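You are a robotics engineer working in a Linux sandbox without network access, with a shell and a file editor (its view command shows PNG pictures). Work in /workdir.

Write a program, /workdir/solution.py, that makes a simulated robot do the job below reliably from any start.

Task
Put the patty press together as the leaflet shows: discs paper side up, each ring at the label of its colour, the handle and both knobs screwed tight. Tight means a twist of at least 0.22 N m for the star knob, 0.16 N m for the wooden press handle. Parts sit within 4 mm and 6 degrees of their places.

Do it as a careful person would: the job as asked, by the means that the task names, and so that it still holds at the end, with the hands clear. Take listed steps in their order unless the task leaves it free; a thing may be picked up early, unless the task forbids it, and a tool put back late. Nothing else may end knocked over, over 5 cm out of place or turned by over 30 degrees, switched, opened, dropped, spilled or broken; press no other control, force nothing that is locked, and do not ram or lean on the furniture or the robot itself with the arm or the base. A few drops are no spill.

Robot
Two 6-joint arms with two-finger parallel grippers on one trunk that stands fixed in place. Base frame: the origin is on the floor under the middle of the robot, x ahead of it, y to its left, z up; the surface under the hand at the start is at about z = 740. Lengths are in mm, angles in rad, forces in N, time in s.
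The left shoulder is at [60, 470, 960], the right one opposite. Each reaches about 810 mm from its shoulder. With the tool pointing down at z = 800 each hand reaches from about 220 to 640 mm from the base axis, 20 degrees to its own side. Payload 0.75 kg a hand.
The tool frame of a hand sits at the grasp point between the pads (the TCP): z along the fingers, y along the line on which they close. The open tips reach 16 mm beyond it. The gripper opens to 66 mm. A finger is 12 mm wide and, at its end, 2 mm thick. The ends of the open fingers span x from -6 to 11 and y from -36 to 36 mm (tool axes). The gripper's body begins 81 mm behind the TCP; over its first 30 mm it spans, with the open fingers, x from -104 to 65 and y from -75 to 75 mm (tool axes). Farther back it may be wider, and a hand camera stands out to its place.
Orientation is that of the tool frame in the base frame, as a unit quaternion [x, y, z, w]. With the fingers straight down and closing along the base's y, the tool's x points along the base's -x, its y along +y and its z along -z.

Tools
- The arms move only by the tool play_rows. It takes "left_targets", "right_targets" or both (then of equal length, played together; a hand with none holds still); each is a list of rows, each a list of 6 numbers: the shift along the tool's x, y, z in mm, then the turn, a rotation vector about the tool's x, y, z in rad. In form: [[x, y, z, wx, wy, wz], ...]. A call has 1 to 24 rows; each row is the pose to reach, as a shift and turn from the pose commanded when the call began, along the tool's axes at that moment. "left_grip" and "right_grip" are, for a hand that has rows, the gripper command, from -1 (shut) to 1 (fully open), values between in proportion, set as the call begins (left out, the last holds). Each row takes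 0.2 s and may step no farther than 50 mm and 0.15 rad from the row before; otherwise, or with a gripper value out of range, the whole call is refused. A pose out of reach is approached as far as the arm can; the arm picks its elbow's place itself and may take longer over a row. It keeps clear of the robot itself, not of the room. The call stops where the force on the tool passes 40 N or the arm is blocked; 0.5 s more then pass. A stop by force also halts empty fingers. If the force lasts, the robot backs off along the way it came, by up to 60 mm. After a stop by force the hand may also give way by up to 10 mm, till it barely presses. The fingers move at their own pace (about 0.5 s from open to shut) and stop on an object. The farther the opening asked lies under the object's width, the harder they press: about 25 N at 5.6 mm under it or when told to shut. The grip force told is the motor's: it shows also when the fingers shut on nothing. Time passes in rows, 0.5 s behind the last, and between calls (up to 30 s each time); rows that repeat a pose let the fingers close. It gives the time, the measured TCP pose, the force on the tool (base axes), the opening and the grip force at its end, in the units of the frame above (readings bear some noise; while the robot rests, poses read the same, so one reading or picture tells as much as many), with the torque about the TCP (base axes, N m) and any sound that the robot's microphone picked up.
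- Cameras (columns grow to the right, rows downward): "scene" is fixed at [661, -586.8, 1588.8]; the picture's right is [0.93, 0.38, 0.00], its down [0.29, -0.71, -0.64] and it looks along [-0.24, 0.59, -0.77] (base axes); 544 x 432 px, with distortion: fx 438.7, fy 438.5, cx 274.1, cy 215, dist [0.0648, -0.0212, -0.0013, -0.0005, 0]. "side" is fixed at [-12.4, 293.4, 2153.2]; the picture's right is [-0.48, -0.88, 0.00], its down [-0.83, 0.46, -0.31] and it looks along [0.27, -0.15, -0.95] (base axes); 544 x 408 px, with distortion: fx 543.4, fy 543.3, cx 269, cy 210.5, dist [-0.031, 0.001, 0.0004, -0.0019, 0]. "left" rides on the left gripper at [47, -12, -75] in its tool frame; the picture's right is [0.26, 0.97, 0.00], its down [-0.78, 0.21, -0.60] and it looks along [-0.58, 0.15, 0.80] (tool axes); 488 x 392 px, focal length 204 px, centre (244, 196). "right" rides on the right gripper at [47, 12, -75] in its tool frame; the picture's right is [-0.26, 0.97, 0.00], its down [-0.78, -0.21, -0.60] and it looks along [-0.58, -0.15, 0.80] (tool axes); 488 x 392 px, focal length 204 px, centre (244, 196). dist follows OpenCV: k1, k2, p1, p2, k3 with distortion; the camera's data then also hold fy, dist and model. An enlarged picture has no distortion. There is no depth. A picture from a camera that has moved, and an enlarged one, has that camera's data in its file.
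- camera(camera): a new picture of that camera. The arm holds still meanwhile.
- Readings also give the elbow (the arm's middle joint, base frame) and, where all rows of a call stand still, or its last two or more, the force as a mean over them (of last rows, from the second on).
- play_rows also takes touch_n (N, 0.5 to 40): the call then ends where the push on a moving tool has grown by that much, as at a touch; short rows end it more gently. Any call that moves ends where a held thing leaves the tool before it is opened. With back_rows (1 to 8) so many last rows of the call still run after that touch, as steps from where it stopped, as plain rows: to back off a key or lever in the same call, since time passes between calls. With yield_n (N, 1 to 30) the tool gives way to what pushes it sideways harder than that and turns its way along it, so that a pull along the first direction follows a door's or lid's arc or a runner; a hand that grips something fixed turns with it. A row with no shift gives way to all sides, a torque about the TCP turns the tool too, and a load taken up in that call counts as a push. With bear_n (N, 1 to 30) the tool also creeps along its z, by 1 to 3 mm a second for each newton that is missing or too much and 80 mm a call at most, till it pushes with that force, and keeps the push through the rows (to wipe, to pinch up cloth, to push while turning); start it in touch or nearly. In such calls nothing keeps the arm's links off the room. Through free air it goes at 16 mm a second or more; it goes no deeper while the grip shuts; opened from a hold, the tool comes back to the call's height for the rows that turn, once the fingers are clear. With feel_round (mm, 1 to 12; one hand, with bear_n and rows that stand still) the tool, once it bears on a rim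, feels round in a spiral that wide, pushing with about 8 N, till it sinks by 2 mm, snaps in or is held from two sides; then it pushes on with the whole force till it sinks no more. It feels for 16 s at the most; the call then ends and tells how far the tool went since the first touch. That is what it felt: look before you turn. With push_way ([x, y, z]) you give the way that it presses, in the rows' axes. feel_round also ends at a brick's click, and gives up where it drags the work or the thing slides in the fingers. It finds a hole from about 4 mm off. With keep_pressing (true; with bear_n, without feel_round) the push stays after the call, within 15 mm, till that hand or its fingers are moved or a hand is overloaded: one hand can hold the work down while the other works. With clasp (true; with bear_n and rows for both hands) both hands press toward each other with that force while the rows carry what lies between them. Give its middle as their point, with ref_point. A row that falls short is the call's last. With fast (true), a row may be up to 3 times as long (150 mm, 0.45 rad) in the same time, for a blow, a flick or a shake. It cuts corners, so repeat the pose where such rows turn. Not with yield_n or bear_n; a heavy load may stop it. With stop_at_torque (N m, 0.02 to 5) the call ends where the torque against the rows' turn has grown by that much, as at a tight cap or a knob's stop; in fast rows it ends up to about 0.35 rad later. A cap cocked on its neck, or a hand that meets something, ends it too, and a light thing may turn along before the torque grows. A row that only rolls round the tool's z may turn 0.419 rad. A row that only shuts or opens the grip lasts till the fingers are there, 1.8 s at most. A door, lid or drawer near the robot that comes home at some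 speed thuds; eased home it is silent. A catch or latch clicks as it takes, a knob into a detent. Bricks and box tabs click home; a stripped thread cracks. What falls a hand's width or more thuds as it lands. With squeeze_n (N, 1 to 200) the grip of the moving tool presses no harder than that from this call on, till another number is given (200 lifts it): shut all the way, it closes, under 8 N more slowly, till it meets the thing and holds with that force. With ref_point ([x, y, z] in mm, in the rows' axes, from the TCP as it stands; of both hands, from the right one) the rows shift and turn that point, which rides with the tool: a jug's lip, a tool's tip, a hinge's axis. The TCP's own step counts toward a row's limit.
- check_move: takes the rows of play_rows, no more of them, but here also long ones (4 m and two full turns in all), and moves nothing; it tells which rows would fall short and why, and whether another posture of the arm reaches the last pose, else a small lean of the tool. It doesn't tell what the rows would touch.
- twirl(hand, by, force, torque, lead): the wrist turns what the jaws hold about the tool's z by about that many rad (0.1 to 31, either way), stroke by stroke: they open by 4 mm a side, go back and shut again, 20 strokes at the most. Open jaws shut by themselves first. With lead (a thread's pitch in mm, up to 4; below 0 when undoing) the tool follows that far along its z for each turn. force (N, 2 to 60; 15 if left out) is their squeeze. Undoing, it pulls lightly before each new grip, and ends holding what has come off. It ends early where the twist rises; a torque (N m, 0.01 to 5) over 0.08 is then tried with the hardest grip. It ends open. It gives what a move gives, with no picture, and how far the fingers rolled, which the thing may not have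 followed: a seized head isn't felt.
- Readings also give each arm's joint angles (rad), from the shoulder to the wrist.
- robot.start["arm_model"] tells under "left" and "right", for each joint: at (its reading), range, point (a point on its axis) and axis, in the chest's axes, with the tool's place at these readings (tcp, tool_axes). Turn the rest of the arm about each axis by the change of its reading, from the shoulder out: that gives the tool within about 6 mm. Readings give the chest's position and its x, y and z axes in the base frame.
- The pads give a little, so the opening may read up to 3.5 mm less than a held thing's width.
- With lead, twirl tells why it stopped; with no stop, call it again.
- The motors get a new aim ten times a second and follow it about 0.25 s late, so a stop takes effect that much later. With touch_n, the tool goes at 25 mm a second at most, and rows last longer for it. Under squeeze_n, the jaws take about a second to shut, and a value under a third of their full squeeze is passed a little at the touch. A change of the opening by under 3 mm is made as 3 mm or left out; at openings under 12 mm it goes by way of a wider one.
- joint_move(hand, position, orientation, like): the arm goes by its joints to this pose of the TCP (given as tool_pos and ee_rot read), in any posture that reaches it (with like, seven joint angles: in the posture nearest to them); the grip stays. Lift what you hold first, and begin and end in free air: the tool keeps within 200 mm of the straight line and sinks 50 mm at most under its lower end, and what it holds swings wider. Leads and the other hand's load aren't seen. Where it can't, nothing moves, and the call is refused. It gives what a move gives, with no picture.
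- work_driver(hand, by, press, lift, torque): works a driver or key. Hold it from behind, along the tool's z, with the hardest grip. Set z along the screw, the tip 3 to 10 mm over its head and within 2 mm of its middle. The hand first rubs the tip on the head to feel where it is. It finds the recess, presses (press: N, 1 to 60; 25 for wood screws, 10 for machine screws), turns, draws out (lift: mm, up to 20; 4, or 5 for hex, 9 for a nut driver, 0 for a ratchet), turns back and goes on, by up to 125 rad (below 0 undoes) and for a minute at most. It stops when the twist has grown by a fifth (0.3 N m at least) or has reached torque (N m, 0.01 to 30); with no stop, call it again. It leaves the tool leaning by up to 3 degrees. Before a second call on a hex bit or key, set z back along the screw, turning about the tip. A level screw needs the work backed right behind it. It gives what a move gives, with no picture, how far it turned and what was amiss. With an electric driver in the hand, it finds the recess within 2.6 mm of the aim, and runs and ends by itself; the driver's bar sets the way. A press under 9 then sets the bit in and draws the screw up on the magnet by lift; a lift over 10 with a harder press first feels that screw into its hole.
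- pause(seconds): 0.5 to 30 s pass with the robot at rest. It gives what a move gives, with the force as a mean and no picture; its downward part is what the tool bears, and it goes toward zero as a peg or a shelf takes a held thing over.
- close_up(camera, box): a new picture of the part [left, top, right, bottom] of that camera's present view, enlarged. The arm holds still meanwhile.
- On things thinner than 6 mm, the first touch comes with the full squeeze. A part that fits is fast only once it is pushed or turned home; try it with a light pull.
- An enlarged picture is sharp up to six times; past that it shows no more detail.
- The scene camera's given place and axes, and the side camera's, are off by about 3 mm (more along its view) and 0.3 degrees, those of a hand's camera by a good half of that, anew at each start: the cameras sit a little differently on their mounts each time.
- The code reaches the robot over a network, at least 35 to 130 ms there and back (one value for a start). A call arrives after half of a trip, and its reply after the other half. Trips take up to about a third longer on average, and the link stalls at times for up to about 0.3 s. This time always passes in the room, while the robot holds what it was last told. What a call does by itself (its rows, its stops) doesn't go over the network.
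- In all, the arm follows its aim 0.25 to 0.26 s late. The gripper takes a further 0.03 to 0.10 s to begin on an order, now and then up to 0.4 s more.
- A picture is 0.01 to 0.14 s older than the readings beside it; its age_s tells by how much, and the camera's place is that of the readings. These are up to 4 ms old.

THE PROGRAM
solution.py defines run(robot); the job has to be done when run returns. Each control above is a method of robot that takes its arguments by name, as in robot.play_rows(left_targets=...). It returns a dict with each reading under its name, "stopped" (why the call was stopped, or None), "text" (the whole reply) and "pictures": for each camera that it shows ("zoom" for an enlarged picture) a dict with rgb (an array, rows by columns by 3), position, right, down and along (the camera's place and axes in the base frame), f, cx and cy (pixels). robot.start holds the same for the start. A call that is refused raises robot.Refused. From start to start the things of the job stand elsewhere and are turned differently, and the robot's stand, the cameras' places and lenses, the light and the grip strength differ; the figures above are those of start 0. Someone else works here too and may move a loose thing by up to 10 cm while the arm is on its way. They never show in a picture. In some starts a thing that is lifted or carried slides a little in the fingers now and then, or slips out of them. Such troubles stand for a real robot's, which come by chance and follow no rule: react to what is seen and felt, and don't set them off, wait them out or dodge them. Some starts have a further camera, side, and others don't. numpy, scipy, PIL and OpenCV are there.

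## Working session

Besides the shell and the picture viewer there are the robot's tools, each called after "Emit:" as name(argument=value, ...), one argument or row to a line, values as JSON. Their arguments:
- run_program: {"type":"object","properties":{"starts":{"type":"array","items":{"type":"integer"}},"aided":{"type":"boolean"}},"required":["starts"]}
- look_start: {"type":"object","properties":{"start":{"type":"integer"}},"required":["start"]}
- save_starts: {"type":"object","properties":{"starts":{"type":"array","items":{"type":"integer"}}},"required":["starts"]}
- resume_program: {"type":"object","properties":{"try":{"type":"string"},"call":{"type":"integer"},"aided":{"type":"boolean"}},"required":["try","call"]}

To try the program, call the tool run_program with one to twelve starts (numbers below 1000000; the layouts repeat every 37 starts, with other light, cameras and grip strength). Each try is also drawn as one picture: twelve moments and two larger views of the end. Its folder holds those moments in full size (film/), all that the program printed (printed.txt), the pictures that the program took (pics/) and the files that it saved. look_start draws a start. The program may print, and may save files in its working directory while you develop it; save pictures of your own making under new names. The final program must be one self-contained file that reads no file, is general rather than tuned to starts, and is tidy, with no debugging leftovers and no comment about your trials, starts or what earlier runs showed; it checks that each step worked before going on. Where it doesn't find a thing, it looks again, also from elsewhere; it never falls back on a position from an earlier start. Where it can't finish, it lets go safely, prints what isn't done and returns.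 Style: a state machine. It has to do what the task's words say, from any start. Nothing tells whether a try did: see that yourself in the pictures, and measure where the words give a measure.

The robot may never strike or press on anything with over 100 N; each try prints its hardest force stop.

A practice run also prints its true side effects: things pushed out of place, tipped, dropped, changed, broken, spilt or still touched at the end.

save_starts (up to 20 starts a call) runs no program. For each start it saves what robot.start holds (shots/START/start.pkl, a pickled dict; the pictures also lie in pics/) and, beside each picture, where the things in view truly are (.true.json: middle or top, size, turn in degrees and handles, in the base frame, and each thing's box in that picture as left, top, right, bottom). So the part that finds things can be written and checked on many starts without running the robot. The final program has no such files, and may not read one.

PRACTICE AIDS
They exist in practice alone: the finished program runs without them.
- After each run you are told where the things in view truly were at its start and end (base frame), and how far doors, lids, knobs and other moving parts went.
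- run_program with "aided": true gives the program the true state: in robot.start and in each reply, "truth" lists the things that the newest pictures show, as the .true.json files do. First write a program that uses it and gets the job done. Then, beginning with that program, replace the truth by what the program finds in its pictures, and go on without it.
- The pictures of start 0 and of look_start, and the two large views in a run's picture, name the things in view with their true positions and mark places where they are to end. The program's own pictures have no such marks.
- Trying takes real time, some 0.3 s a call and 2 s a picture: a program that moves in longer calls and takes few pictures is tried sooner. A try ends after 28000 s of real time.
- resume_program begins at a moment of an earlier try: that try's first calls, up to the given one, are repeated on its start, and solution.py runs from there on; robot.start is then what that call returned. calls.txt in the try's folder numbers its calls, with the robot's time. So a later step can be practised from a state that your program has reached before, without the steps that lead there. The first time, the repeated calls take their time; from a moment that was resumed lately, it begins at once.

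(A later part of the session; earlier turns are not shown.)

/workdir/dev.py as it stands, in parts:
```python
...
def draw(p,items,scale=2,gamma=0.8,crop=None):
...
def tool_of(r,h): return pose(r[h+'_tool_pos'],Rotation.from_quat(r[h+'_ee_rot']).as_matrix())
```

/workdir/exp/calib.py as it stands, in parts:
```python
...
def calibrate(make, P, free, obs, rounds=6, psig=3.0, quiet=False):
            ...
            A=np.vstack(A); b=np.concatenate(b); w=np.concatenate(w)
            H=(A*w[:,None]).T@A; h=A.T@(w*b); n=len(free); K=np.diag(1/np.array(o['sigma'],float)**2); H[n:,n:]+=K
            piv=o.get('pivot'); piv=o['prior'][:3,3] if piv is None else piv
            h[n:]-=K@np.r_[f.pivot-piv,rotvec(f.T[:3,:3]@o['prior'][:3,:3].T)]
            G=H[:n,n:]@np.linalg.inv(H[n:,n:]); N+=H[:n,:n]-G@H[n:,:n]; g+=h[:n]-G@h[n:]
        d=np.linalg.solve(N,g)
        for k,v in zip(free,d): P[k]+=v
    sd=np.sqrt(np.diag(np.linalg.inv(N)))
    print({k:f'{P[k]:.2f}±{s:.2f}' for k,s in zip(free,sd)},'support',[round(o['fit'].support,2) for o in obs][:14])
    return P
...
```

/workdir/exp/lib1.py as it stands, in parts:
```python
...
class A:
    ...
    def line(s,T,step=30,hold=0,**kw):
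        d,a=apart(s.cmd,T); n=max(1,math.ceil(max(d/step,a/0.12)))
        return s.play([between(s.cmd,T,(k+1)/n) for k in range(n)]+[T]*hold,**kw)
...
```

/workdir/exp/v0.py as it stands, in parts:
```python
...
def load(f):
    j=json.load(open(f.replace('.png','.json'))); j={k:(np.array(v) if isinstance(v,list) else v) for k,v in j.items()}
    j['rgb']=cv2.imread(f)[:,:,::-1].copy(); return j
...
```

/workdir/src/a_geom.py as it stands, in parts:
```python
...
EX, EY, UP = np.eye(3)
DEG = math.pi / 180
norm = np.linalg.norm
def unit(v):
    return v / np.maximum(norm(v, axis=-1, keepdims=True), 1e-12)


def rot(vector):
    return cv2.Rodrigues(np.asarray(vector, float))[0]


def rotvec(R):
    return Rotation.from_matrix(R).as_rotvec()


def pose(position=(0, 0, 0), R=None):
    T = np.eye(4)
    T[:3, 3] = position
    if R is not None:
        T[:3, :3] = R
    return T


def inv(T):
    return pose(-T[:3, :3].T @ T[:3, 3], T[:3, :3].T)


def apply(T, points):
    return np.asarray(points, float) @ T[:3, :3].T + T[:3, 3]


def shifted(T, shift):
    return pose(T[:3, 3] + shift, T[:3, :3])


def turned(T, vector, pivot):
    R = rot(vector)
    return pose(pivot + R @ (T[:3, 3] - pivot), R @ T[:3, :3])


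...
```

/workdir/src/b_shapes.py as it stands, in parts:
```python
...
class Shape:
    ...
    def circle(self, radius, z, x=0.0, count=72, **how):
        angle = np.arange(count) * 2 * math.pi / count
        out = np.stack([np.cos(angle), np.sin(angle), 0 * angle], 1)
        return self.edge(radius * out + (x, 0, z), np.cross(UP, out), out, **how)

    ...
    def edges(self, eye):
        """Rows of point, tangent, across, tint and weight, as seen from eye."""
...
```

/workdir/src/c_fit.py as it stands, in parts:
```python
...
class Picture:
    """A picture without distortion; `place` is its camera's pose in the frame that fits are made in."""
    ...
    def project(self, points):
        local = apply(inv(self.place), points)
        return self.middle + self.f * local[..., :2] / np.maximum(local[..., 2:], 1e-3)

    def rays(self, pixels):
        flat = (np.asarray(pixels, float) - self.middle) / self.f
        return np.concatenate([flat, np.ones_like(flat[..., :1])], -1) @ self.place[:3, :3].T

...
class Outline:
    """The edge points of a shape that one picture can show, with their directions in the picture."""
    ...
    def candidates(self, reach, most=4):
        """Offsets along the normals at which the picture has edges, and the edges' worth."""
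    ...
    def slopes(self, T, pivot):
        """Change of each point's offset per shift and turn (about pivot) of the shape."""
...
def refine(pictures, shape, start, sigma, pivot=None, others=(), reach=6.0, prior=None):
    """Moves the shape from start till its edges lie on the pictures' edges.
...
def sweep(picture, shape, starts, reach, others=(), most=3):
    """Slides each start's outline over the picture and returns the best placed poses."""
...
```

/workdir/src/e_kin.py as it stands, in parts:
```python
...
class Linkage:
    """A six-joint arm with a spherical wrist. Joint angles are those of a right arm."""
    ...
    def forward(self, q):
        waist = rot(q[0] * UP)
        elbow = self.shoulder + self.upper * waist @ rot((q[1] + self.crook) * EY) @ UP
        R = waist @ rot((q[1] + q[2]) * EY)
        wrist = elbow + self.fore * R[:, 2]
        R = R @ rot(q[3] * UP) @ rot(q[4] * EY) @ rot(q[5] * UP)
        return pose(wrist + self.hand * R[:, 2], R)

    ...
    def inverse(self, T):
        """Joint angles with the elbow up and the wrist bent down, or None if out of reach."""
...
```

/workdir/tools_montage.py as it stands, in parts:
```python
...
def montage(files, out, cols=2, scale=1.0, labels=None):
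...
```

View /workdir/start0/pics/000_scene.png

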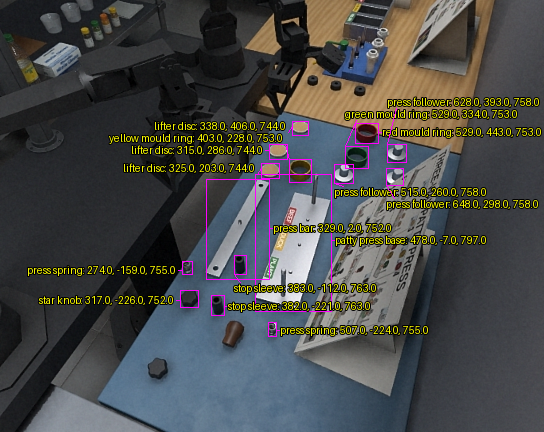

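```bash
cd /workdir && ls runs runs/006_start0 | head -60; ls shots/0 shots/0/pics; cat shots/0/pics/000_scene.true.json | head -c 2500; cat exp/e3.py exp/e4.py exp/v0.py tools_montage.py
```

```text
runs:
002_start0
003_start3
004_start0
005_start15
006_start0
007_start0
007_start13

runs/006_start0:
calls.txt
film
film.png
log.pkl
pics
printed.txt
solution.py
shots/0:
pics
start.pkl

shots/0/pics:
000_left.json
000_left.png
000_left.true.json
000_right.json
000_right.png
000_right.true.json
000_scene.json
000_scene.png
000_scene.true.json
000_side.json
000_side.png
000_side.true.json
{"time_s": 0.0, "things": [{"name": "patty press base", "centre": [478.0, -7.0, 797.0], "size": [320.0, 96.0, 114.0], "yaw": -85.0, "tilt": 0, "foot_top_z": [740.0, 854.0], "box": [255, 174, 331, 311]}, {"name": "lifter disc", "centre": [325.0, 203.0, 744.0], "size": [50.0, 50.0, 9.0], "yaw": -91.0, "tilt": 0, "foot_top_z": [740.0, 749.0], "box": [261, 163, 279, 178]}, {"name": "red mould ring", "centre": [529.0, 443.0, 753.0], "size": [59.0, 59.0, 26.0], "yaw": 151.0, "tilt": 0, "foot_top_z": [740.0, 766.0], "box": [355, 123, 378, 143]}, {"name": "press follower", "centre": [515.0, 260.0, 758.0], "size": [50.0, 50.0, 36.0], "yaw": 180.0, "tilt": 0, "foot_top_z": [740.0, 776.0], "box": [334, 164, 353, 183]}, {"name": "lifter disc", "centre": [315.0, 286.0, 744.0], "size": [50.0, 50.0, 9.0], "yaw": 29.0, "tilt": 0, "foot_top_z": [740.0, 749.0], "box": [269, 144, 287, 159]}, {"name": "yellow mould ring", "centre": [403.0, 228.0, 753.0], "size": [59.0, 59.0, 26.0], "yaw": 83.0, "tilt": 0, "foot_top_z": [740.0, 766.0], "box": [289, 159, 311, 182]}, {"name": "press follower", "centre": [648.0, 298.0, 758.0], "size": [50.0, 50.0, 36.0], "yaw": -125.0, "tilt": 0, "foot_top_z": [740.0, 776.0], "box":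 [386, 168, 403, 185]}, {"name": "lifter disc", "centre": [338.0, 406.0, 744.0], "size": [50.0, 50.0, 9.0], "yaw": 63.0, "tilt": 0, "foot_top_z": [740.0, 749.0], "box": [292, 121, 308, 135]}, {"name": "green mould ring", "centre": [529.0, 334.0, 753.0], "size": [59.0, 59.0, 26.0], "yaw": -94.0, "tilt": 0, "foot_top_z": [740.0, 766.0], "box": [345, 146, 368, 168]}, {"name": "press follower", "centre": [628.0, 393.0, 758.0], "size": [50.0, 50.0, 36.0], "yaw": 13.0, "tilt": 0, "foot_top_z": [740.0, 776.0], "box": [387, 144, 406, 162]}, {"name": "press bar", "centre": [329.0, 2.0, 752.0], "size": [310.0, 34.0, 24.0], "yaw": -89.0, "tilt": 0, "foot_top_z": [740.0, 764.0], "box": [206, 179, 269, 279]}, {"name": "stop sleeve", "centre": [382.0, -221.0, 763.0], "size": [22.0, 22.0, 46.0], "yaw": -53.0, "tilt": 0, "foot_top_z": [740.0, 786.0], "box": [211, 295, 224, 315]}, {"name": "press spring", "centre": [507.0, -224.0, 755.0], "size": [19.0, 18.0, 30.0], "yaw": 157.0, "tilt": 0, "foot_top_z": [740.0, 770.0], "box": [268, 322, 276, 336]}, {"name": "stop sleeve", "centre": [383.0, -112.0, 763.0], "size": [22.0, 22.0, 46.0], "yaw": 24.0, "tilt": 0, "foot_top_z": [740.0, 786.0], "box": [234, 255, 246, 274]}, {"name": "press spring", "centre": [274.0, -159.0, 755.0], "size": [19def run(robot):
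    L,R=A(robot,'left'),A(robot,'right')
    R.joint(pose((300,-350,1000),pointing(0)))
    T=pose((440,100,900),pointing(L.radial((440,100,0)),10*DEG)); L.joint(T); L.settle(T,say=True); L.pic(tag='step')
    for d in ((2,0,0),(2,0,0),(-2,0,0),(-2,0,0),(0,2,0),(0,2,0),(0,-2,0),(0,-2,0),(0,0,-5),(0,0,-5),(0,0,5),(0,0,5),(1,-1,0),(-1,1,0)):
        T=shifted(T,d); print(d); L.settle(T,say=True); L.pic(tag='step')
    def views(a,name,p,size):
        p=np.array(p,float)
        for yaw,lean,up in ((0,0,70),(-.6,0,40),(.6,20,45)):
            T=pose(p+(0,0,up),pointing(a.radial(p)+yaw,lean*DEG))
            a.joint(shifted(T,(0,0,60))); a.line(T,hold=2); w=a.pic(tag=name); u=w.project(p); r=size*w.f/norm(p-w.place[:3,3])+12
            a.pic(np.clip([u[0]-r*1.245,u[1]-r,u[0]+r*1.245,u[1]+r],0,[488,392]*2),tag=name); a.line(shifted(T,(0,0,60)))
    views(L,'disc',(315,286,745),28); views(L,'ring',(403,228,753),36); views(L,'follower',(515,260,758),32)
    for a,p in ((L,(450,330,900)),(R,(450,-380,900))):
        a.joint(pose(p,pointing(0,-20*DEG)))
        for g in (1,.5,0,-.4,-.7,-1):
            a.grip(g); a.pic(tag='finger'); a.pic((140,100,364,280),tag='finger')
        a.grip(1)
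    views(R,'sleeve',(382,-221,763),28); views(R,'spring',(507,-224,755),20); views(R,'knob',(317,-226,752),25); views(R,'handle',(448,-270,757),36)
    views(R,'bar',(331,-135,752),40)
    save()
def run(robot):
    L,R=A(robot,'left'),A(robot,'right'); rng=np.random.default_rng(1)
    b=[t for t in robot.start['truth'] if 'base' in t['name']][0]; c=np.array(b['centre']); c[2]=752
    R.joint(pose((300,-350,1000),pointing(0)))
    for a,o,sg in ((L,R,1),(R,L,-1)):
        T=pose((c[0]-40,c[1]+100*sg,900),pointing(a.radial(c),15*DEG)); a.joint(T)
        for d in ((0,0,0),(2,0,0),(0,-2,0),(-3,1,-5)):
            T=shifted(T,d); a.approach(T,say=True)
        for k in range(3):
            a.line(shifted(a.cmd,-5*UP),step=3,hold=1); print('   down',(a.read-T)[:3,3])
        n=0
        while n<36:
            p=c+(rng.uniform(-220,30),sg*rng.uniform(-100,330),rng.uniform(150,260))
            yaw=heading(c-p)+rng.uniform(-.9,.9); T=pose(p,pointing(yaw,rng.uniform(-20,35)*DEG))
            if a.k.slack(T)<.08: continue
            cam=T@pose((47,-12*sg,-75)); ax=T[:3,:3]@np.array([-.58,.15*sg,.8]); s=unit(c-cam[:3,3])
            if s@ax<.8 or s@T[:3,0]<-.65: continue
            a.joint(T); a.pic(tag='pose'); n+=1
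            if n%6==0: a.pic((122,30,366,226),tag='zoom')
        a.joint(pose((300,350*sg,1000),pointing(0)))
    save()
import numpy as np, cv2, json
from scipy.spatial.transform import Rotation as Rot
np.set_printoptions(precision=2, suppress=True, linewidth=200)
def load(f):
    j=json.load(open(f.replace('.png','.json'))); j={k:(np.array(v) if isinstance(v,list) else v) for k,v in j.items()}
    j['rgb']=cv2.imread(f)[:,:,::-1].copy(); return j
def axes(p):
    R=np.stack([p['right'],p['down'],p['along']],1); u,s,v=np.linalg.svd(R); return u@v
def proj(p,X):
    c=(np.asarray(X,float)-p['position'])@axes(p); x=c[...,0]/c[...,2]; y=c[...,1]/c[...,2]
    if 'dist' in p:
        k1,k2,p1,p2,k3=p['dist']; r=x*x+y*y; g=1+k1*r+k2*r*r+k3*r**3
        x,y=x*g+2*p1*x*y+p2*(r+2*x*x), y*g+p1*(r+2*y*y)+2*p2*x*y
    return np.stack([p['f']*x+p['cx'],p.get('fy',p['f'])*y+p['cy']],-1)
def back(p,uv,z):
    uv=np.atleast_2d(np.array(uv,float))
    d=np.c_[(uv[:,0]-p['cx'])/p['f'],(uv[:,1]-p['cy'])/p['f'],np.ones(len(uv))]@axes(p).T
    return p['position']+d*((z-p['position'][2])/d[:,2])[:,None]
def ortho(p,c,yaw,w,h,z,res=4):
    u,v=np.meshgrid((np.arange(w*res)+.5)/res-w/2,h/2-(np.arange(h*res)+.5)/res)
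    ca,sa=np.cos(yaw),np.sin(yaw)
    X=np.stack([c[0]+ca*u-sa*v,c[1]+sa*u+ca*v,np.full(u.shape,z)],-1)
    m=proj(p,X).astype(np.float32)
    return cv2.remap(p['rgb'],m[...,0],m[...,1],cv2.INTER_CUBIC)
import sys, cv2, numpy as np
def montage(files, out, cols=2, scale=1.0, labels=None):
    ims=[cv2.imread(f) if isinstance(f,str) else f for f in files]
    ims=[cv2.resize(i,None,fx=scale,fy=scale,interpolation=cv2.INTER_CUBIC if scale>1 else cv2.INTER_AREA) for i in ims]
    h=max(i.shape[0] for i in ims); w=max(i.shape[1] for i in ims)
    rows=(len(ims)+cols-1)//cols
    M=np.zeros((rows*h,cols*w,3),np.uint8)
    for k,i in enumerate(ims):
        r,c=divmod(k,cols); M[r*h:r*h+i.shape[0],c*w:c*w+i.shape[1]]=i
        lab = labels[k] if labels else (files[k][-28:] if isinstance(files[k],str) else str(k))
        cv2.putText(M,lab,(c*w+3,r*h+13),cv2.FONT_HERSHEY_SIMPLEX,0.45,(0,255,255),1)
    cv2.imwrite(out,M)
if __name__=='__main__':
    montage(sys.argv[4:],sys.argv[1],int(sys.argv[2]),float(sys.argv[3]))
```

```bash
cd /workdir && cat > exp/t7.py <<'EOF'
from dev import *
D=pickle.load(open('tmp/errs.pkl','rb'))
st=pickle.load(open('shots/0/start.pkl','rb'))
for run,rows in D.items():
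    st=pickle.load(open('shots/%s/start.pkl'%run.split('start')[1],'rb'))
    for side in ('left','right'):
        k=Linkage(st,side); rs=[r for r in rows if r['side']==side]
        def g(f,n): return f[n] if isinstance(f,dict) else getattr(f,n)
        rs=[r for r in rs if g(r['fit'],'support')>0.6]
        Y=[];Q=[];Js=[];Ws=[]
        for r in rs:
            f=r['fit']; T=g(f,'T'); read=r['read']; true=r['W']@inv(T)@read
            y=np.r_[true[:3,3]-read[:3,3],rotvec(true[:3,:3]@read[:3,:3].T)]
            q=k.inverse(read); J=np.zeros((6,6)); F=k.forward(q)
            for i in range(6):
                d=np.zeros(6); d[i]=1e-5; G=k.forward(q+d); J[:,i]=np.r_[G[:3,3]-F[:3,3],rotvec(G[:3,:3]@F[:3,:3].T)]/1e-5
            L=np.eye(6); L[:3,3:]=np.cross(read[:3,3]-g(f,'pivot'),np.eye(3))
            C=L@g(f,'spread')@L.T
            Y.append(y);Q.append(q);Js.append(J);Ws.append(C)
        Y=np.array(Y);Q=np.array(Q)
        print(run,side,len(rs),'rms',np.sqrt((Y**2).mean(0))*[1,1,1,57,57,57],'meas sd',np.sqrt(np.median([np.diag(C) for C in Ws],0))*[1,1,1,57,57,57])
        def feats(i,kind):
            q=Q[i];J=Js[i];R=rs[i]['read'][:3,:3];p=rs[i]['read'][:3,3]; cols=[];sd=[]
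            B=np.zeros((6,6));B[:3,:3]=R;B[3:,3:]=R; cols+=list(B.T); sd+=[2,2,2,.01,.01,.01]
            B=np.eye(6);B[:3,3:]=np.cross(p-rs[i]['W'][:3,3],np.eye(3)); cols+=list(B.T); sd+=[1,1,1,.003,.003,.01]
            if 'off' in kind: cols+=list(J.T); sd+=[.01,.01,.01,.03,.03,.05]
            if 'gain' in kind: cols+=list((J*(q-Q.mean(0))).T); sd+=[.02]*6
            if 'sin' in kind:
                for m in (1,2):
                    cols+=list((J*np.sin(m*q)).T)+list((J*np.cos(m*q)).T); sd+=[.01]*12
            if 'sag' in kind:
                cols+=list((J*J[2]/500).T); sd+=[.02]*6
            return np.array(cols).T*np.array(sd)
        for kind in ((),('off',),('off','sag'),('off','gain'),('off','sag','gain'),('off','sag','gain','sin')):
            Fs=[feats(i,kind) for i in range(len(rs))]
            Ci=[np.linalg.inv(C+np.diag([.4,.4,.4,.002,.002,.002])**2) for C in Ws]
            N=np.eye(Fs[0].shape[1])+sum(F.T@c@F for F,c in zip(Fs,Ci)); b=sum(F.T@c@y for F,c,y in zip(Fs,Ci,Y))
            res=[y-F@np.linalg.solve(N-F.T@c@F,b-F.T@c@y) for F,c,y in zip(Fs,Ci,Y)]
            print('   ',kind,np.sqrt(np.mean(np.square(res),0))*[1,1,1,57,57,57],'med',np.median(np.abs(res),0)*[1,1,1,57,57,57])
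            if kind==('off','sag','gain'):
                x=np.linalg.solve(N,b); print('      tool',x[:6]*[2,2,2,.57,.57,.57],'off',x[12:18]*np.array([.01,.01,.01,.03,.03,.05])*1000,'gain',x[18:24]*20,'sag',x[24:30]*20)
EOF
./py exp/t7.py
```

```text
007_start0 left 36 rms [2.51 2.12 4.19 1.68 1.   2.77] meas sd [1.09 0.87 1.38 0.22 0.29 0.15]
    () [2.02 1.82 2.25 0.49 0.61 0.25] med [1.32 1.   1.2  0.19 0.36 0.18]
    ('off',) [2.17 1.63 1.9  0.45 0.42 0.22] med [1.16 0.66 1.   0.15 0.25 0.14]
    ('off', 'sag') [2.16 1.62 1.91 0.45 0.42 0.22] med [1.18 0.61 1.   0.14 0.25 0.15]
    ('off', 'gain') [2.14 1.62 1.9  0.43 0.42 0.2 ] med [1.07 0.76 1.18 0.12 0.26 0.14]
    ('off', 'sag', 'gain') [2.15 1.63 1.9  0.44 0.42 0.2 ] med [1.08 0.77 1.2  0.13 0.25 0.14]
      tool [ 2.06 -0.24 -0.73 -0.01  0.12 -0.1 ] off [ -0.07  -5.84  -2.39 -12.58  -5.02 -45.45] gain [ 1.98  1.47 -2.26 -7.08 -2.88 -1.32] sag [-0.    2.45 -4.34  3.76  4.37  0.  ]
    ('off', 'sag', 'gain', 'sin') [2.12 1.58 1.87 0.43 0.41 0.21] med [1.09 0.79 1.17 0.13 0.26 0.12]
007_start0 right 36 rms [2.58 3.21 2.51 1.89 0.66 0.81] meas sd [1.07 0.95 1.39 0.21 0.28 0.14]
    () [2.93 2.29 5.24 0.48 0.88 0.55] med [1.81 1.56 3.98 0.28 0.79 0.42]
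    ('off',) [1.81 1.13 1.53 0.25 0.29 0.21] med [0.74 0.62 1.   0.13 0.18 0.1 ]
    ('off', 'sag') [1.8  1.14 1.47 0.25 0.29 0.21] med [0.73 0.66 0.93 0.13 0.16 0.09]
    ('off', 'gain') [1.8  1.18 1.54 0.25 0.29 0.21] med [0.72 0.68 0.94 0.13 0.15 0.1 ]
    ('off', 'sag', 'gain') [1.79 1.19 1.5  0.25 0.28 0.21] med [0.71 0.67 0.89 0.14 0.14 0.09]
      tool [ 0.84  0.9  -0.76 -0.01  0.17  0.02] off [  7.84   0.87  -3.04 -32.74  13.27   9.77] gain [-0.28 -2.11 -0.24  0.43 -1.94 -0.56] sag [  0.    -0.55  -3.69 -10.57   7.72  -0.  ]
    ('off', 'sag', 'gain', 'sin') [1.75 1.17 1.56 0.25 0.29 0.22] med [0.82 0.66 0.95 0.14 0.14 0.08]
007_start13 left 36 rms [2.24 6.59 2.76 0.75 2.08 2.6 ] meas sd [0.99 0.88 1.34 0.22 0.28 0.15]
    () [1.72 1.86 3.7  0.61 0.64 0.42] med [1.25 1.57 2.91 0.44 0.54 0.27]
    ('off',) [1.24 0.73 1.63 0.19 0.38 0.12] med [0.99 0.44 0.83 0.11 0.26 0.06]
    ('off', 'sag') [1.24 0.73 1.62 0.19 0.38 0.12] med [1.   0.47 0.85 0.11 0.25 0.06]
    ('off', 'gain') [1.26 0.7  1.67 0.18 0.39 0.11] med [0.97 0.52 0.81 0.09 0.26 0.08]
    ('off', 'sag', 'gain') [1.26 0.7  1.67 0.18 0.39 0.11] med [0.95 0.52 0.84 0.09 0.26 0.08]
      tool [-0.57 -0.94  0.76 -0.08  0.32  0.09] off [-13.98  -2.36  -3.55  20.72 -27.43  39.02] gain [ 3.03  0.89 -1.5  -1.96 -1.97 -0.45] sag [ 0.    0.94 -2.43 -1.08  4.17  0.  ]
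    ('off', 'sag', 'gain', 'sin') [1.24 0.65 1.67 0.18 0.37 0.11] med [1.04 0.47 0.83 0.09 0.27 0.08]
007_start13 right 36 rms [3.2  1.87 3.2  2.83 1.91 6.05] meas sd [0.97 0.87 1.26 0.21 0.26 0.13]
    () [3.34 3.03 7.35 0.62 1.28 0.61] med [1.9  2.25 3.96 0.31 0.92 0.39]
    ('off',) [1.4  0.91 1.28 0.18 0.33 0.14] med [0.72 0.4  0.53 0.1  0.17 0.08]
    ('off', 'sag') [1.4  0.91 1.26 0.18 0.33 0.14] med [0.72 0.39 0.57 0.11 0.18 0.08]
    ('off', 'gain') [1.41 0.91 1.26 0.18 0.34 0.15] med [0.78 0.43 0.57 0.1  0.19 0.09]
    ('off', 'sag', 'gain') [1.39 0.91 1.25 0.18 0.34 0.15] med [0.74 0.4  0.52 0.11 0.19 0.09]
      tool [-0.31  0.54 -0.83  0.05  0.25  0.19] off [-15.39  -5.52   5.47  47.11 -23.32  81.88] gain [ 3.33 -0.45 -2.   -4.49 -4.58  0.21] sag [-0.   -1.12 -1.95 11.16 15.6  -0.  ]
    ('off', 'sag', 'gain', 'sin') [1.38 0.9  1.26 0.18 0.34 0.15] med [0.71 0.28 0.55 0.1  0.16 0.07]
```

```bash
cd /workdir && cat > exp/t8.py <<'EOF'
from dev import *
LG=pickle.load(open('runs/006_start0/log.pkl','rb'))
es=[e for e in LG if e['tag']=='finger']
out=[];lab=[]
for e in es:
    if e['side']=='left':
        im=(255*(e['data']['rgb']/255.)**.55).astype(np.uint8)[:,:,::-1]; out.append(im); lab.append('%.1f f=%.0f'%(e['width'],e['data']['f']))
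print([o.shape for o in out])
montage([out[i] for i in (0,4,8,1,5,9)],'tmp/m.png',3,1.0,[lab[i] for i in (0,4,8,1,5,9)])
EOF
./py exp/t8.py
```

```text
[(392, 488, 3), (392, 488, 3), (392, 488, 3), (392, 488, 3), (392, 488, 3), (392, 488, 3), (392, 488, 3), (392, 488, 3), (392, 488, 3), (392, 488, 3), (392, 488, 3), (392, 488, 3)]
```

View /workdir/tmp/m.png

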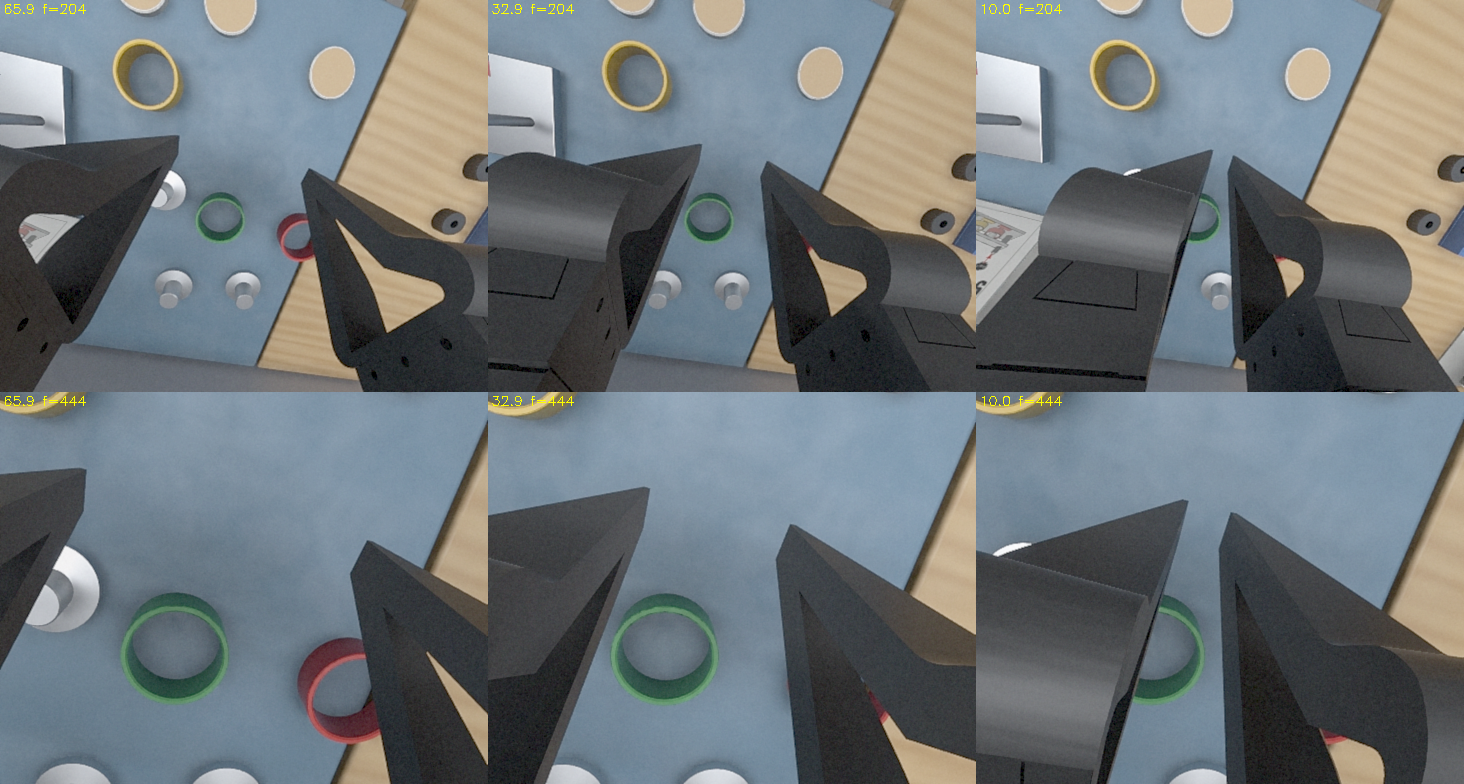

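```bash
cd /workdir && cat > exp/t9.py <<'EOF'
from calib import *
import inspect
def defaults(f): return {k:v.default for k,v in inspect.signature(f).parameters.items() if v.default is not inspect._empty}
LIGHT=unit(np.ones(3))
def fingers(w,x1=11,z1=16,x2=0,z2=16,v0=0,t=2,x3=-13,v3=2.5,x4=18,v4=12):
    s=Shape()
    for g in (1,-1):
        P=lambda x,v,z:(x,g*(w/2+v),z)
        s.line(P(x1,v0,z1),P(x2,v0,z2),UP-g*EY,spacing=.8,tint=LIGHT).line(P(x2,v0,z2),P(x3,v3,-14),-EX-g*EY,spacing=1.5,tint=LIGHT)
        s.line(P(x1,t,z1),P(x4,v4,-14),EX+g*EY,spacing=1.5,tint=LIGHT).line(P(x1,v0,z1),P(x1,t,z1),UP,spacing=.6,tint=LIGHT)
    return s
if __name__=='__main__':
  LG=pickle.load(open('runs/006_start0/log.pkl','rb'))
  es=[e for e in LG if e['tag']=='finger']
  out=[]
  for side in ('left','right'):
    for e in [e for e in es if e['side']==side][1:8:2]:
        p=Picture(e['data']); p.place=inv(e['read'])@p.told
        print(side,e['width'],p.place[:3,3])
        out.append(draw(p,[(fingers(e['width']),np.eye(4))],1,.55))
  montage(out,'tmp/m.png',4,.8)
EOF
./py exp/t9.py
```

```text
left 65.9 [ 47.25 -11.89 -75.06]
left 50.0 [ 46.96 -11.89 -75.16]
left 32.9 [ 46.75 -11.72 -75.21]
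left 20.0 [ 47.22 -11.96 -74.93]
right 65.9 [ 46.61  13.09 -75.58]
right 50.0 [ 46.56  13.26 -75.61]
right 32.9 [ 46.56  13.16 -75.61]
right 20.0 [ 46.31  12.96 -75.81]
```

View /workdir/tmp/m.png

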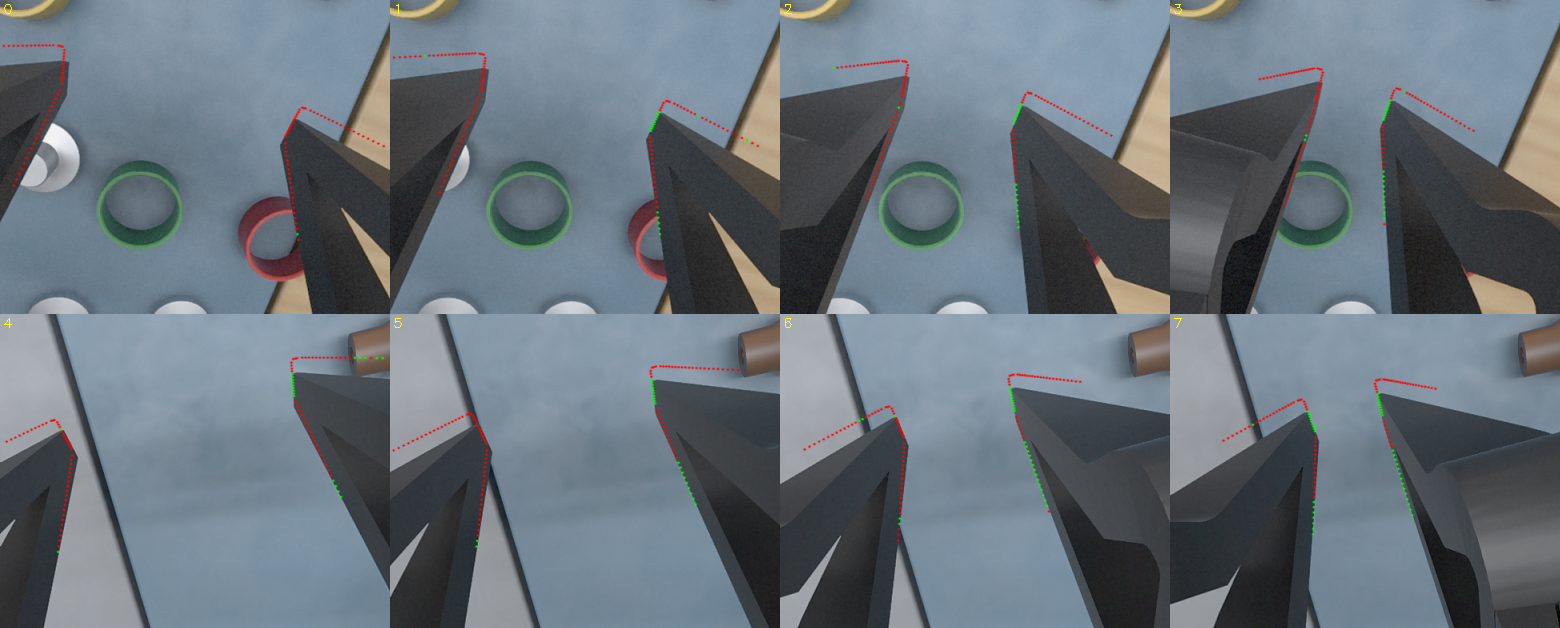

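```bash
cd /workdir && cat > exp/t10.py <<'EOF'
from dev import *
out=[]
for s in range(12):
    st=pickle.load(open(f'shots/{s}/start.pkl','rb'))
    row=[]
    for h in ('left','right'):
        p=Picture(st['pictures'][h]); M=inv(tool_of(st,h))@p.told
        row+=[M[:3,3],M[:3,2]*100,M[:3,0]*100]
        if h=='left':
            im=(255*(p.rgb/255.)**.55).astype(np.uint8)[120:200,160:330,::-1]; im=cv2.resize(im,None,fx=3,fy=3,interpolation=cv2.INTER_CUBIC)
            for g in (1,-1):
                for x in (0,8):
                    u=(p.project(apply(tool_of(st,h),(x,33*g,16)))-(160,120)+.5)*3; cv2.circle(im,tuple(u.astype(int)),2,(0,0,255),-1)
            im[::30,::30]=(0,255,0); out.append(im)
    print(s,*row,st['pictures']['left']['f'],st['pictures']['left']['cx'],st['left_gripper_width'])
montage(out,'tmp/m.png',3,1)
EOF
./py exp/t10.py
```

```text
0 [ 47.1  -11.93 -75.15] [-57.48  15.43  80.36] [25.72 96.64 -0.16] [ 46.35  13.18 -75.49] [-57.5  -15.19  80.39] [-25.62  96.66  -0.05] 204.1 244.0 65.9
1 [ 46.65 -12.18 -75.18] [-57.61  15.31  80.29] [25.69 96.64  0.  ] [ 46.02  12.72 -75.16] [-57.7  -15.35  80.22] [-25.6   96.67   0.09] 204.1 244.0 66.0
2 [ 47.7  -12.09 -75.22] [-57.53  15.09  80.39] [25.53 96.69  0.12] [ 47.85  13.98 -75.39] [-57.68 -15.43  80.22] [-25.65  96.65   0.14] 204.1 244.0 65.9
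3 [ 47.95 -12.59 -74.82] [-57.73  15.37  80.2 ] [25.66 96.65 -0.05] [ 48.43  13.38 -75.59] [-57.69 -15.33  80.23] [-25.56  96.68   0.09] 204.1 244.0 66.0
4 [ 46.93 -12.24 -75.16] [-57.7   15.34  80.22] [25.49 96.7  -0.15] [ 46.77  13.42 -75.61] [-57.65 -15.41  80.24] [-25.77  96.62   0.04] 204.1 244.0 66.0
5 [ 46.75 -11.68 -75.17] [-57.55  15.31  80.34] [25.62 96.66 -0.06] [ 46.57  13.82 -75.64] [-57.63 -15.32  80.28] [-25.74  96.63  -0.05] 204.1 244.0 66.0
6 [ 46.8  -12.33 -74.91] [-57.64  15.29  80.27] [25.73 96.63  0.07] [ 46.23  11.99 -75.27] [-57.57 -15.44  80.3 ] [-25.61  96.67   0.23] 204.1 244.0 65.9
7 [ 47.7  -12.44 -75.15] [-57.68  15.37  80.23] [25.74 96.63 -0.  ] [ 47.5   13.38 -75.48] [-57.6  -15.2   80.32] [-25.47  96.7    0.03] 204.1 244.0 65.9
8 [ 47.6  -13.09 -74.95] [-57.58  15.26  80.32] [25.5  96.7  -0.09] [ 48.18  12.59 -75.32] [-57.6  -15.44  80.27] [-25.73  96.63   0.12] 204.1 244.0 65.9
9 [ 47.38 -11.98 -75.12] [-57.6   15.23  80.32] [25.65 96.65  0.07] [ 46.78  13.44 -75.37] [-57.62 -15.31  80.29] [-25.6   96.67   0.07] 204.1 244.0 65.9
10 [ 47.45 -11.78 -75.22] [-57.74  15.21  80.21] [25.58 96.67  0.08] [ 46.95  13.48 -75.15] [-57.76 -15.24  80.2 ] [-25.7   96.64  -0.15] 204.1 244.0 66.0
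11 [ 47.47 -12.89 -75.08] [-57.83  15.25  80.14] [25.58 96.67  0.06] [ 47.61  11.73 -75.69] [-57.59 -15.44  80.28] [-25.57  96.68   0.25] 204.1 244.0 65.9
```

View /workdir/tmp/m.png

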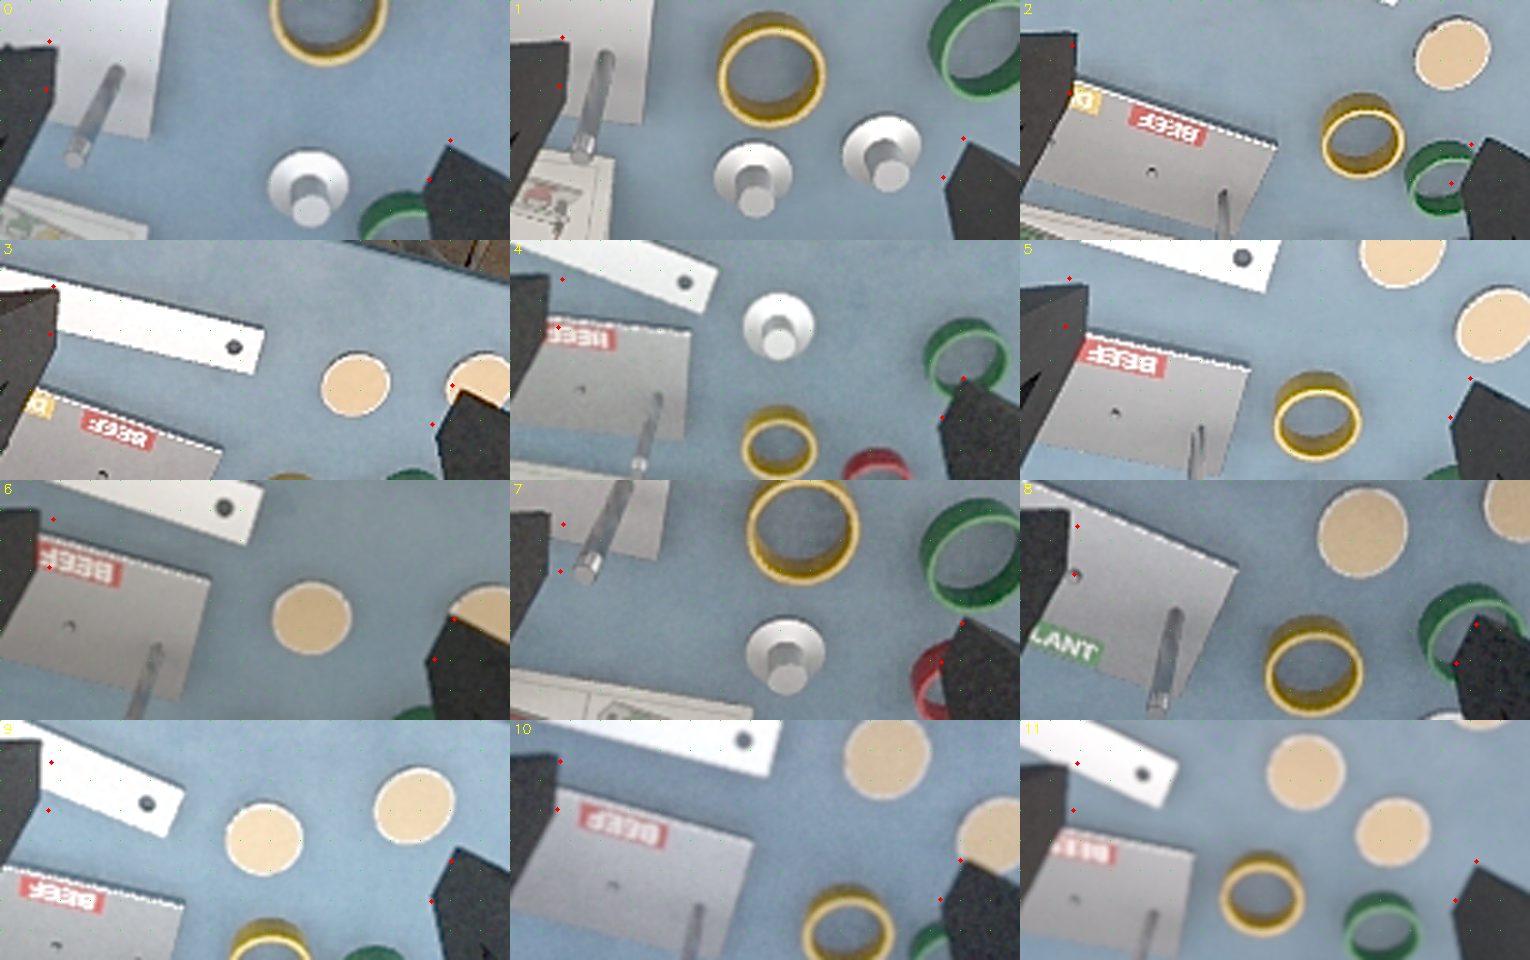

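```bash
cd /workdir && cat > exp/t11.py <<'EOF'
from calib import *
import inspect
def defaults(f): return {k:v.default for k,v in inspect.signature(f).parameters.items() if v.default is not inspect._empty}
LIGHT=unit(np.ones(3))
def mount(side):
    g=1 if side=='left' else -1
    z=unit(np.array([-.5763,.153*g,.8027])); x=unit(np.array([.2563*g,.9666,0])); x=unit(x-z*(x@z))
    return pose((47,-12*g,-75),np.stack([x,np.cross(z,x),z],1))
def fingers(w,x1=6.5,z1=16,x2=-1.5,z2=16,v0=0,t=1.8,x3=-14,v3=2.5,x4=15,v4=12):
    s=Shape()
    for g in (1,-1):
        P=lambda x,v,z:(x,g*(w/2+v),z)
        s.line(P(x1,v0,z1),P(x2,v0,z2),UP-g*EY,spacing=.8,tint=LIGHT).line(P(x2,v0,z2),P(x3,v3,-14),-EX-g*EY,spacing=1.5,tint=LIGHT)
        s.line(P(x1,t,z1),P(x4,v4,-14),EX+g*EY,spacing=1.5,tint=LIGHT).line(P(x1,v0,z1),P(x1,t,z1),UP,spacing=.6,tint=LIGHT)
    return s
from scipy.optimize import least_squares
LG=pickle.load(open('runs/006_start0/log.pkl','rb'))
es=[e for e in LG if e['tag']=='finger']
groups=[]
for side in ('left','right'):
    g=[]
    for e in [e for e in es if e['side']==side][1:8:2]:
        g.append((Picture(e['data'],mount(side)),e['width']))
    groups.append(g)
for s in range(20):
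    st=pickle.load(open(f'shots/{s}/start.pkl','rb'))
    for h in ('left','right'): groups.append([(Picture(st['pictures'][h],mount(h)),st[h+'_gripper_width'])])
P=defaults(fingers); free=list(P); P0=dict(P)
Ts=[]
for g in groups:
    p,w=g[0]; S=fingers(w)
    c=sweep(p,S,[np.eye(4)],8*p.f/204)
    Ts.append(max([refine([p],S,T,[2,2,2,.01,.01,.01],reach=4*p.f/204,prior=np.eye(4)) for T in c],key=lambda f:f.support).T)
sig=np.array([1.5,1.5,1.5,.004,.004,.004]); n=len(free)
for it,wide in enumerate([5,4,3,3,2,2,2,2]):
    N=np.eye(n)/9; b=np.array([(P0[k]-P[k])/9 for k in free]); keep=[]; sup=[]
    for g,T in zip(groups,Ts):
        H=np.zeros((n+6,n+6)); h=np.zeros(n+6)
        for p,w in g:
            S=fingers(w,**P); ol=Outline(p,S,T); rows=S.edges(EX); idx=np.array([np.argmin(norm(rows[:,:3]-l,axis=1)) for l in ol.local])
            off,wo=ol.candidates(wide); bel=wo*np.exp(-.5*(off/(wide*.45))**2); k=bel.argmax(1); r=off[np.arange(len(k)),k]; ww=bel.max(1)/(bel.max(1)+.15); sup.append((bel.max(1)>.08).mean())
            J=[]
            for name in free:
                sg=1; r2=fingers(w,**{**P,name:P[name]+1e-4}).edges(EX)
                if len(r2)!=len(rows): sg=-1; r2=fingers(w,**{**P,name:P[name]-1e-4}).edges(EX)
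                J.append(sg*((p.project(apply(T,r2[idx,:3]))-ol.pixels)*ol.normal).sum(1)/1e-4)
            A=np.c_[np.array(J).T,ol.slopes(T,T[:3,3])]; H+=(A*ww[:,None]).T@A; h+=A.T@(ww*r)
        K=np.diag(1/sig**2); H[n:,n:]+=K; h[n:]-=K@np.r_[T[:3,3],rotvec(T[:3,:3])]
        G=H[:n,n:]@np.linalg.inv(H[n:,n:]); N+=H[:n,:n]-G@H[n:,:n]; b+=h[:n]-G@h[n:]; keep.append((H,h))
    d=np.linalg.solve(N,b)
    for k,v in zip(free,d): P[k]+=v
    for i,(H,h) in enumerate(keep):
        s=np.linalg.solve(H[n:,n:],h[n:]-H[n:,:n]@d); Ts[i]=shifted(turned(Ts[i],s[3:],Ts[i][:3,3]),s[:3])
print({k:f'{P[k]:.2f}±{s:.2f}' for k,s in zip(free,np.sqrt(np.diag(np.linalg.inv(N))))},np.array(sup))
X=np.array([np.r_[T[:3,3],rotvec(T[:3,:3])/DEG] for T in Ts]); print(X[:8],X[::2].mean(0),X[1::2].mean(0),X.std(0))
montage([draw(p,[(fingers(w,**P),T)],1,.55) for g,T in zip(groups[:2],Ts) for p,w in g],'tmp/m.png',4,.8)
EOF
./py exp/t11.py
```

```text
{'x1': '8.32±0.24', 'z1': '15.71±0.26', 'x2': '-1.56±0.24', 'z2': '15.68±0.26', 'v0': '-0.07±0.03', 't': '1.65±0.11', 'x3': '-11.92±0.27', 'v3': '2.75±0.06', 'x4': '14.22±0.25', 'v4': '14.81±0.29'} [0.99 0.99 1.   0.99 1.   0.95 0.96 0.98 1.   1.   1.   1.   0.99 1.   1.   1.   1.   0.98 1.   0.99 1.   1.   0.99 1.   0.99 1.   1.   1.   1.   1.   1.   1.   0.99 1.   0.99 1.   1.   1.   0.98
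 0.96 1.   1.   0.83 0.99 1.   1.   0.99 1.  ]
[[-2.39  0.65  2.98  0.01  0.03  0.21]
 [-1.06 -1.22  2.04  0.05  0.04  0.1 ]
 [-2.32  0.57  2.52 -0.06  0.03  0.14]
 [-0.99 -1.23  1.64 -0.04  0.03  0.05]
 [-0.51  1.38  0.56  0.02  0.03 -0.03]
 [-1.79 -1.51  1.81  0.02  0.04 -0.05]
 [ 1.41  1.25 -1.11 -0.05  0.03  0.05]
 [-0.18 -0.81 -0.38  0.08 -0.02 -0.11]] [0.23 0.39 0.07 0.01 0.   0.03] [-0.19 -0.29 -0.08  0.03 -0.   -0.07] [1.25 1.15 1.52 0.06 0.04 0.12]
```

View /workdir/tmp/m.png

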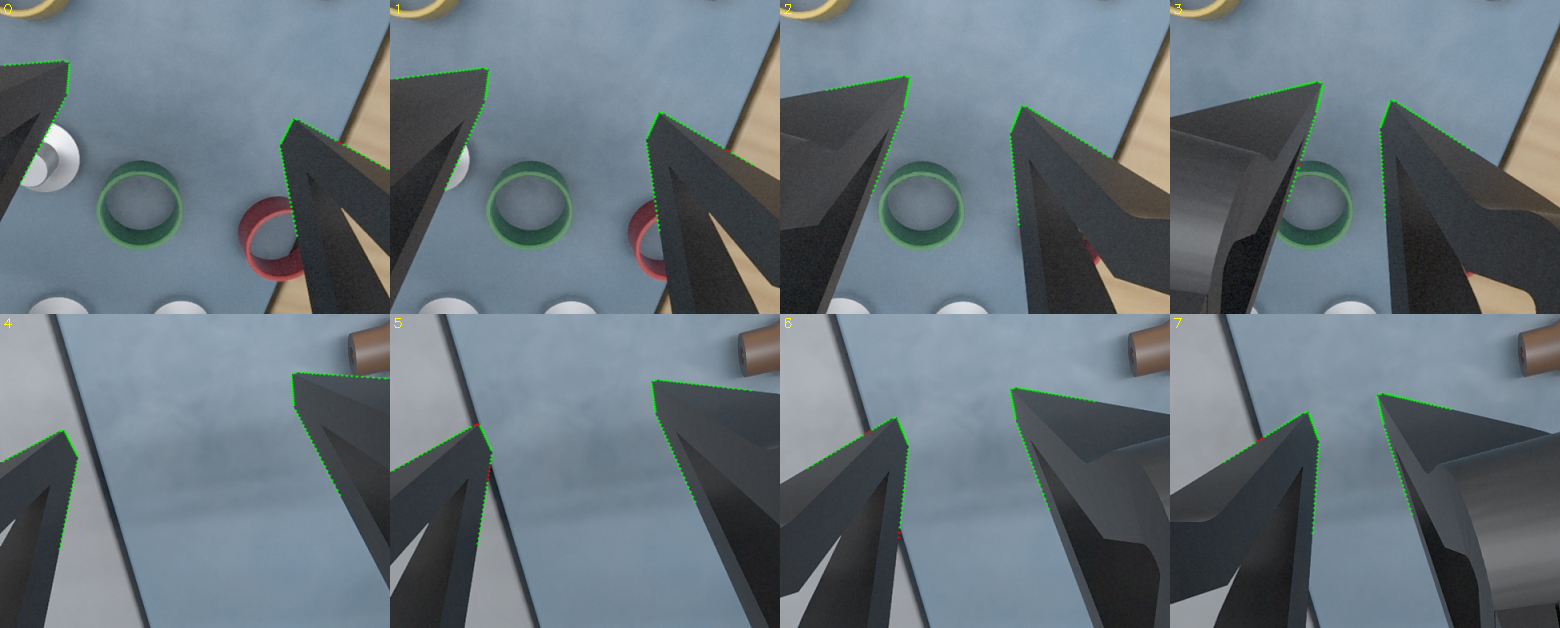

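```bash
cd /workdir && cat > exp/t12.py <<'EOF'
from dev import *
def mount(side):
    g=1 if side=='left' else -1
    z=unit(np.array([-.5763,.153*g,.8027])); x=unit(np.array([.2563*g,.9666,0])); x=unit(x-z*(x@z))
    return pose((47,-12*g,-75),np.stack([x,np.cross(z,x),z],1))
LG=pickle.load(open('runs/006_start0/log.pkl','rb'))
es=[e for e in LG if e['tag']=='finger']
TS={'left':pose((-2.39,.65,2.98),rot(np.array([.01,.03,.21])*DEG)),'right':pose((-1.06,-1.22,2.04),rot(np.array([.05,.04,.1])*DEG))}
L=[e for e in es if e['side']=='left']
def ray(i,uv):
    e=L[i]; p=Picture(e['data'],inv(TS['left'])@mount('left')); return p.place[:3,3],p.rays(uv),e['width']
def tri(g,*obs):
    A=np.zeros((3,3));b=np.zeros(3)
    for i,uv in obs:
        o,d,w=ray(i,uv); o=o-(0,g*w/2,0); d=unit(d); M=np.eye(3)-np.outer(d,d); A+=M; b+=M@o
    x=np.linalg.solve(A,b); return x*(1,g,1)
print('root far',tri(1,(0,(335,350)),(4,(778-488,350)),(8,(1234-976,350))))
print('bulge start',tri(1,(0,(405,236)),(4,(830-488,225)),(8,(1270-976,215))))
print('bulge top inner',tri(1,(0,(455,250)),(4,(872-488,230)),(8,(1305-976,220))))
print('bulge near inner',tri(1,(0,(473,290)),(4,(890-488,272)),(8,(1322-976,260))))
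print('bulge near outer',tri(1,(4,(972-488,292)),(8,(1411-976,280))))
HULLS=[[(8.5,0,16),(8.5,2,16),(-1.8,0,16),(-1.8,2,16),(-26,6,-53),(20,6,-53),(20,26,-38),(-22,26,-38),(-26,26,-53)],
 [(x,v,z) for v in (4.5,27) for x,z in ((18,-31),(25,-32),(30,-36),(32,-41),(30,-46),(26,-50),(26,-80),(-24,-80),(-24,-53))]]
out=[]
for e in es[0:12:4]+es[12:24:4]:
    p=Picture(e['data'],inv(TS[e['side']])@mount(e['side']))
    for g in (1,-1):
        for h in HULLS:
            P=np.array(h,float); P[:,1]=g*(P[:,1]+e['width']/2)
            u=np.clip(p.project(P),-3000,3000).astype(np.int32); cv2.fillConvexPoly(p.covered,cv2.convexHull(u),1)
    out.append(draw(p,[],1,.55))
montage(out,'tmp/m.png',3,1)
EOF
./py exp/t12.py
```

```text
root far [-24.61   6.71 -54.29]
bulge start [ 24.06   0.15 -45.47]
bulge top inner [ 29.01   3.26 -51.58]
bulge near inner [ 24.5    7.2  -56.59]
bulge near outer [ 24.83  24.9  -57.49]
```

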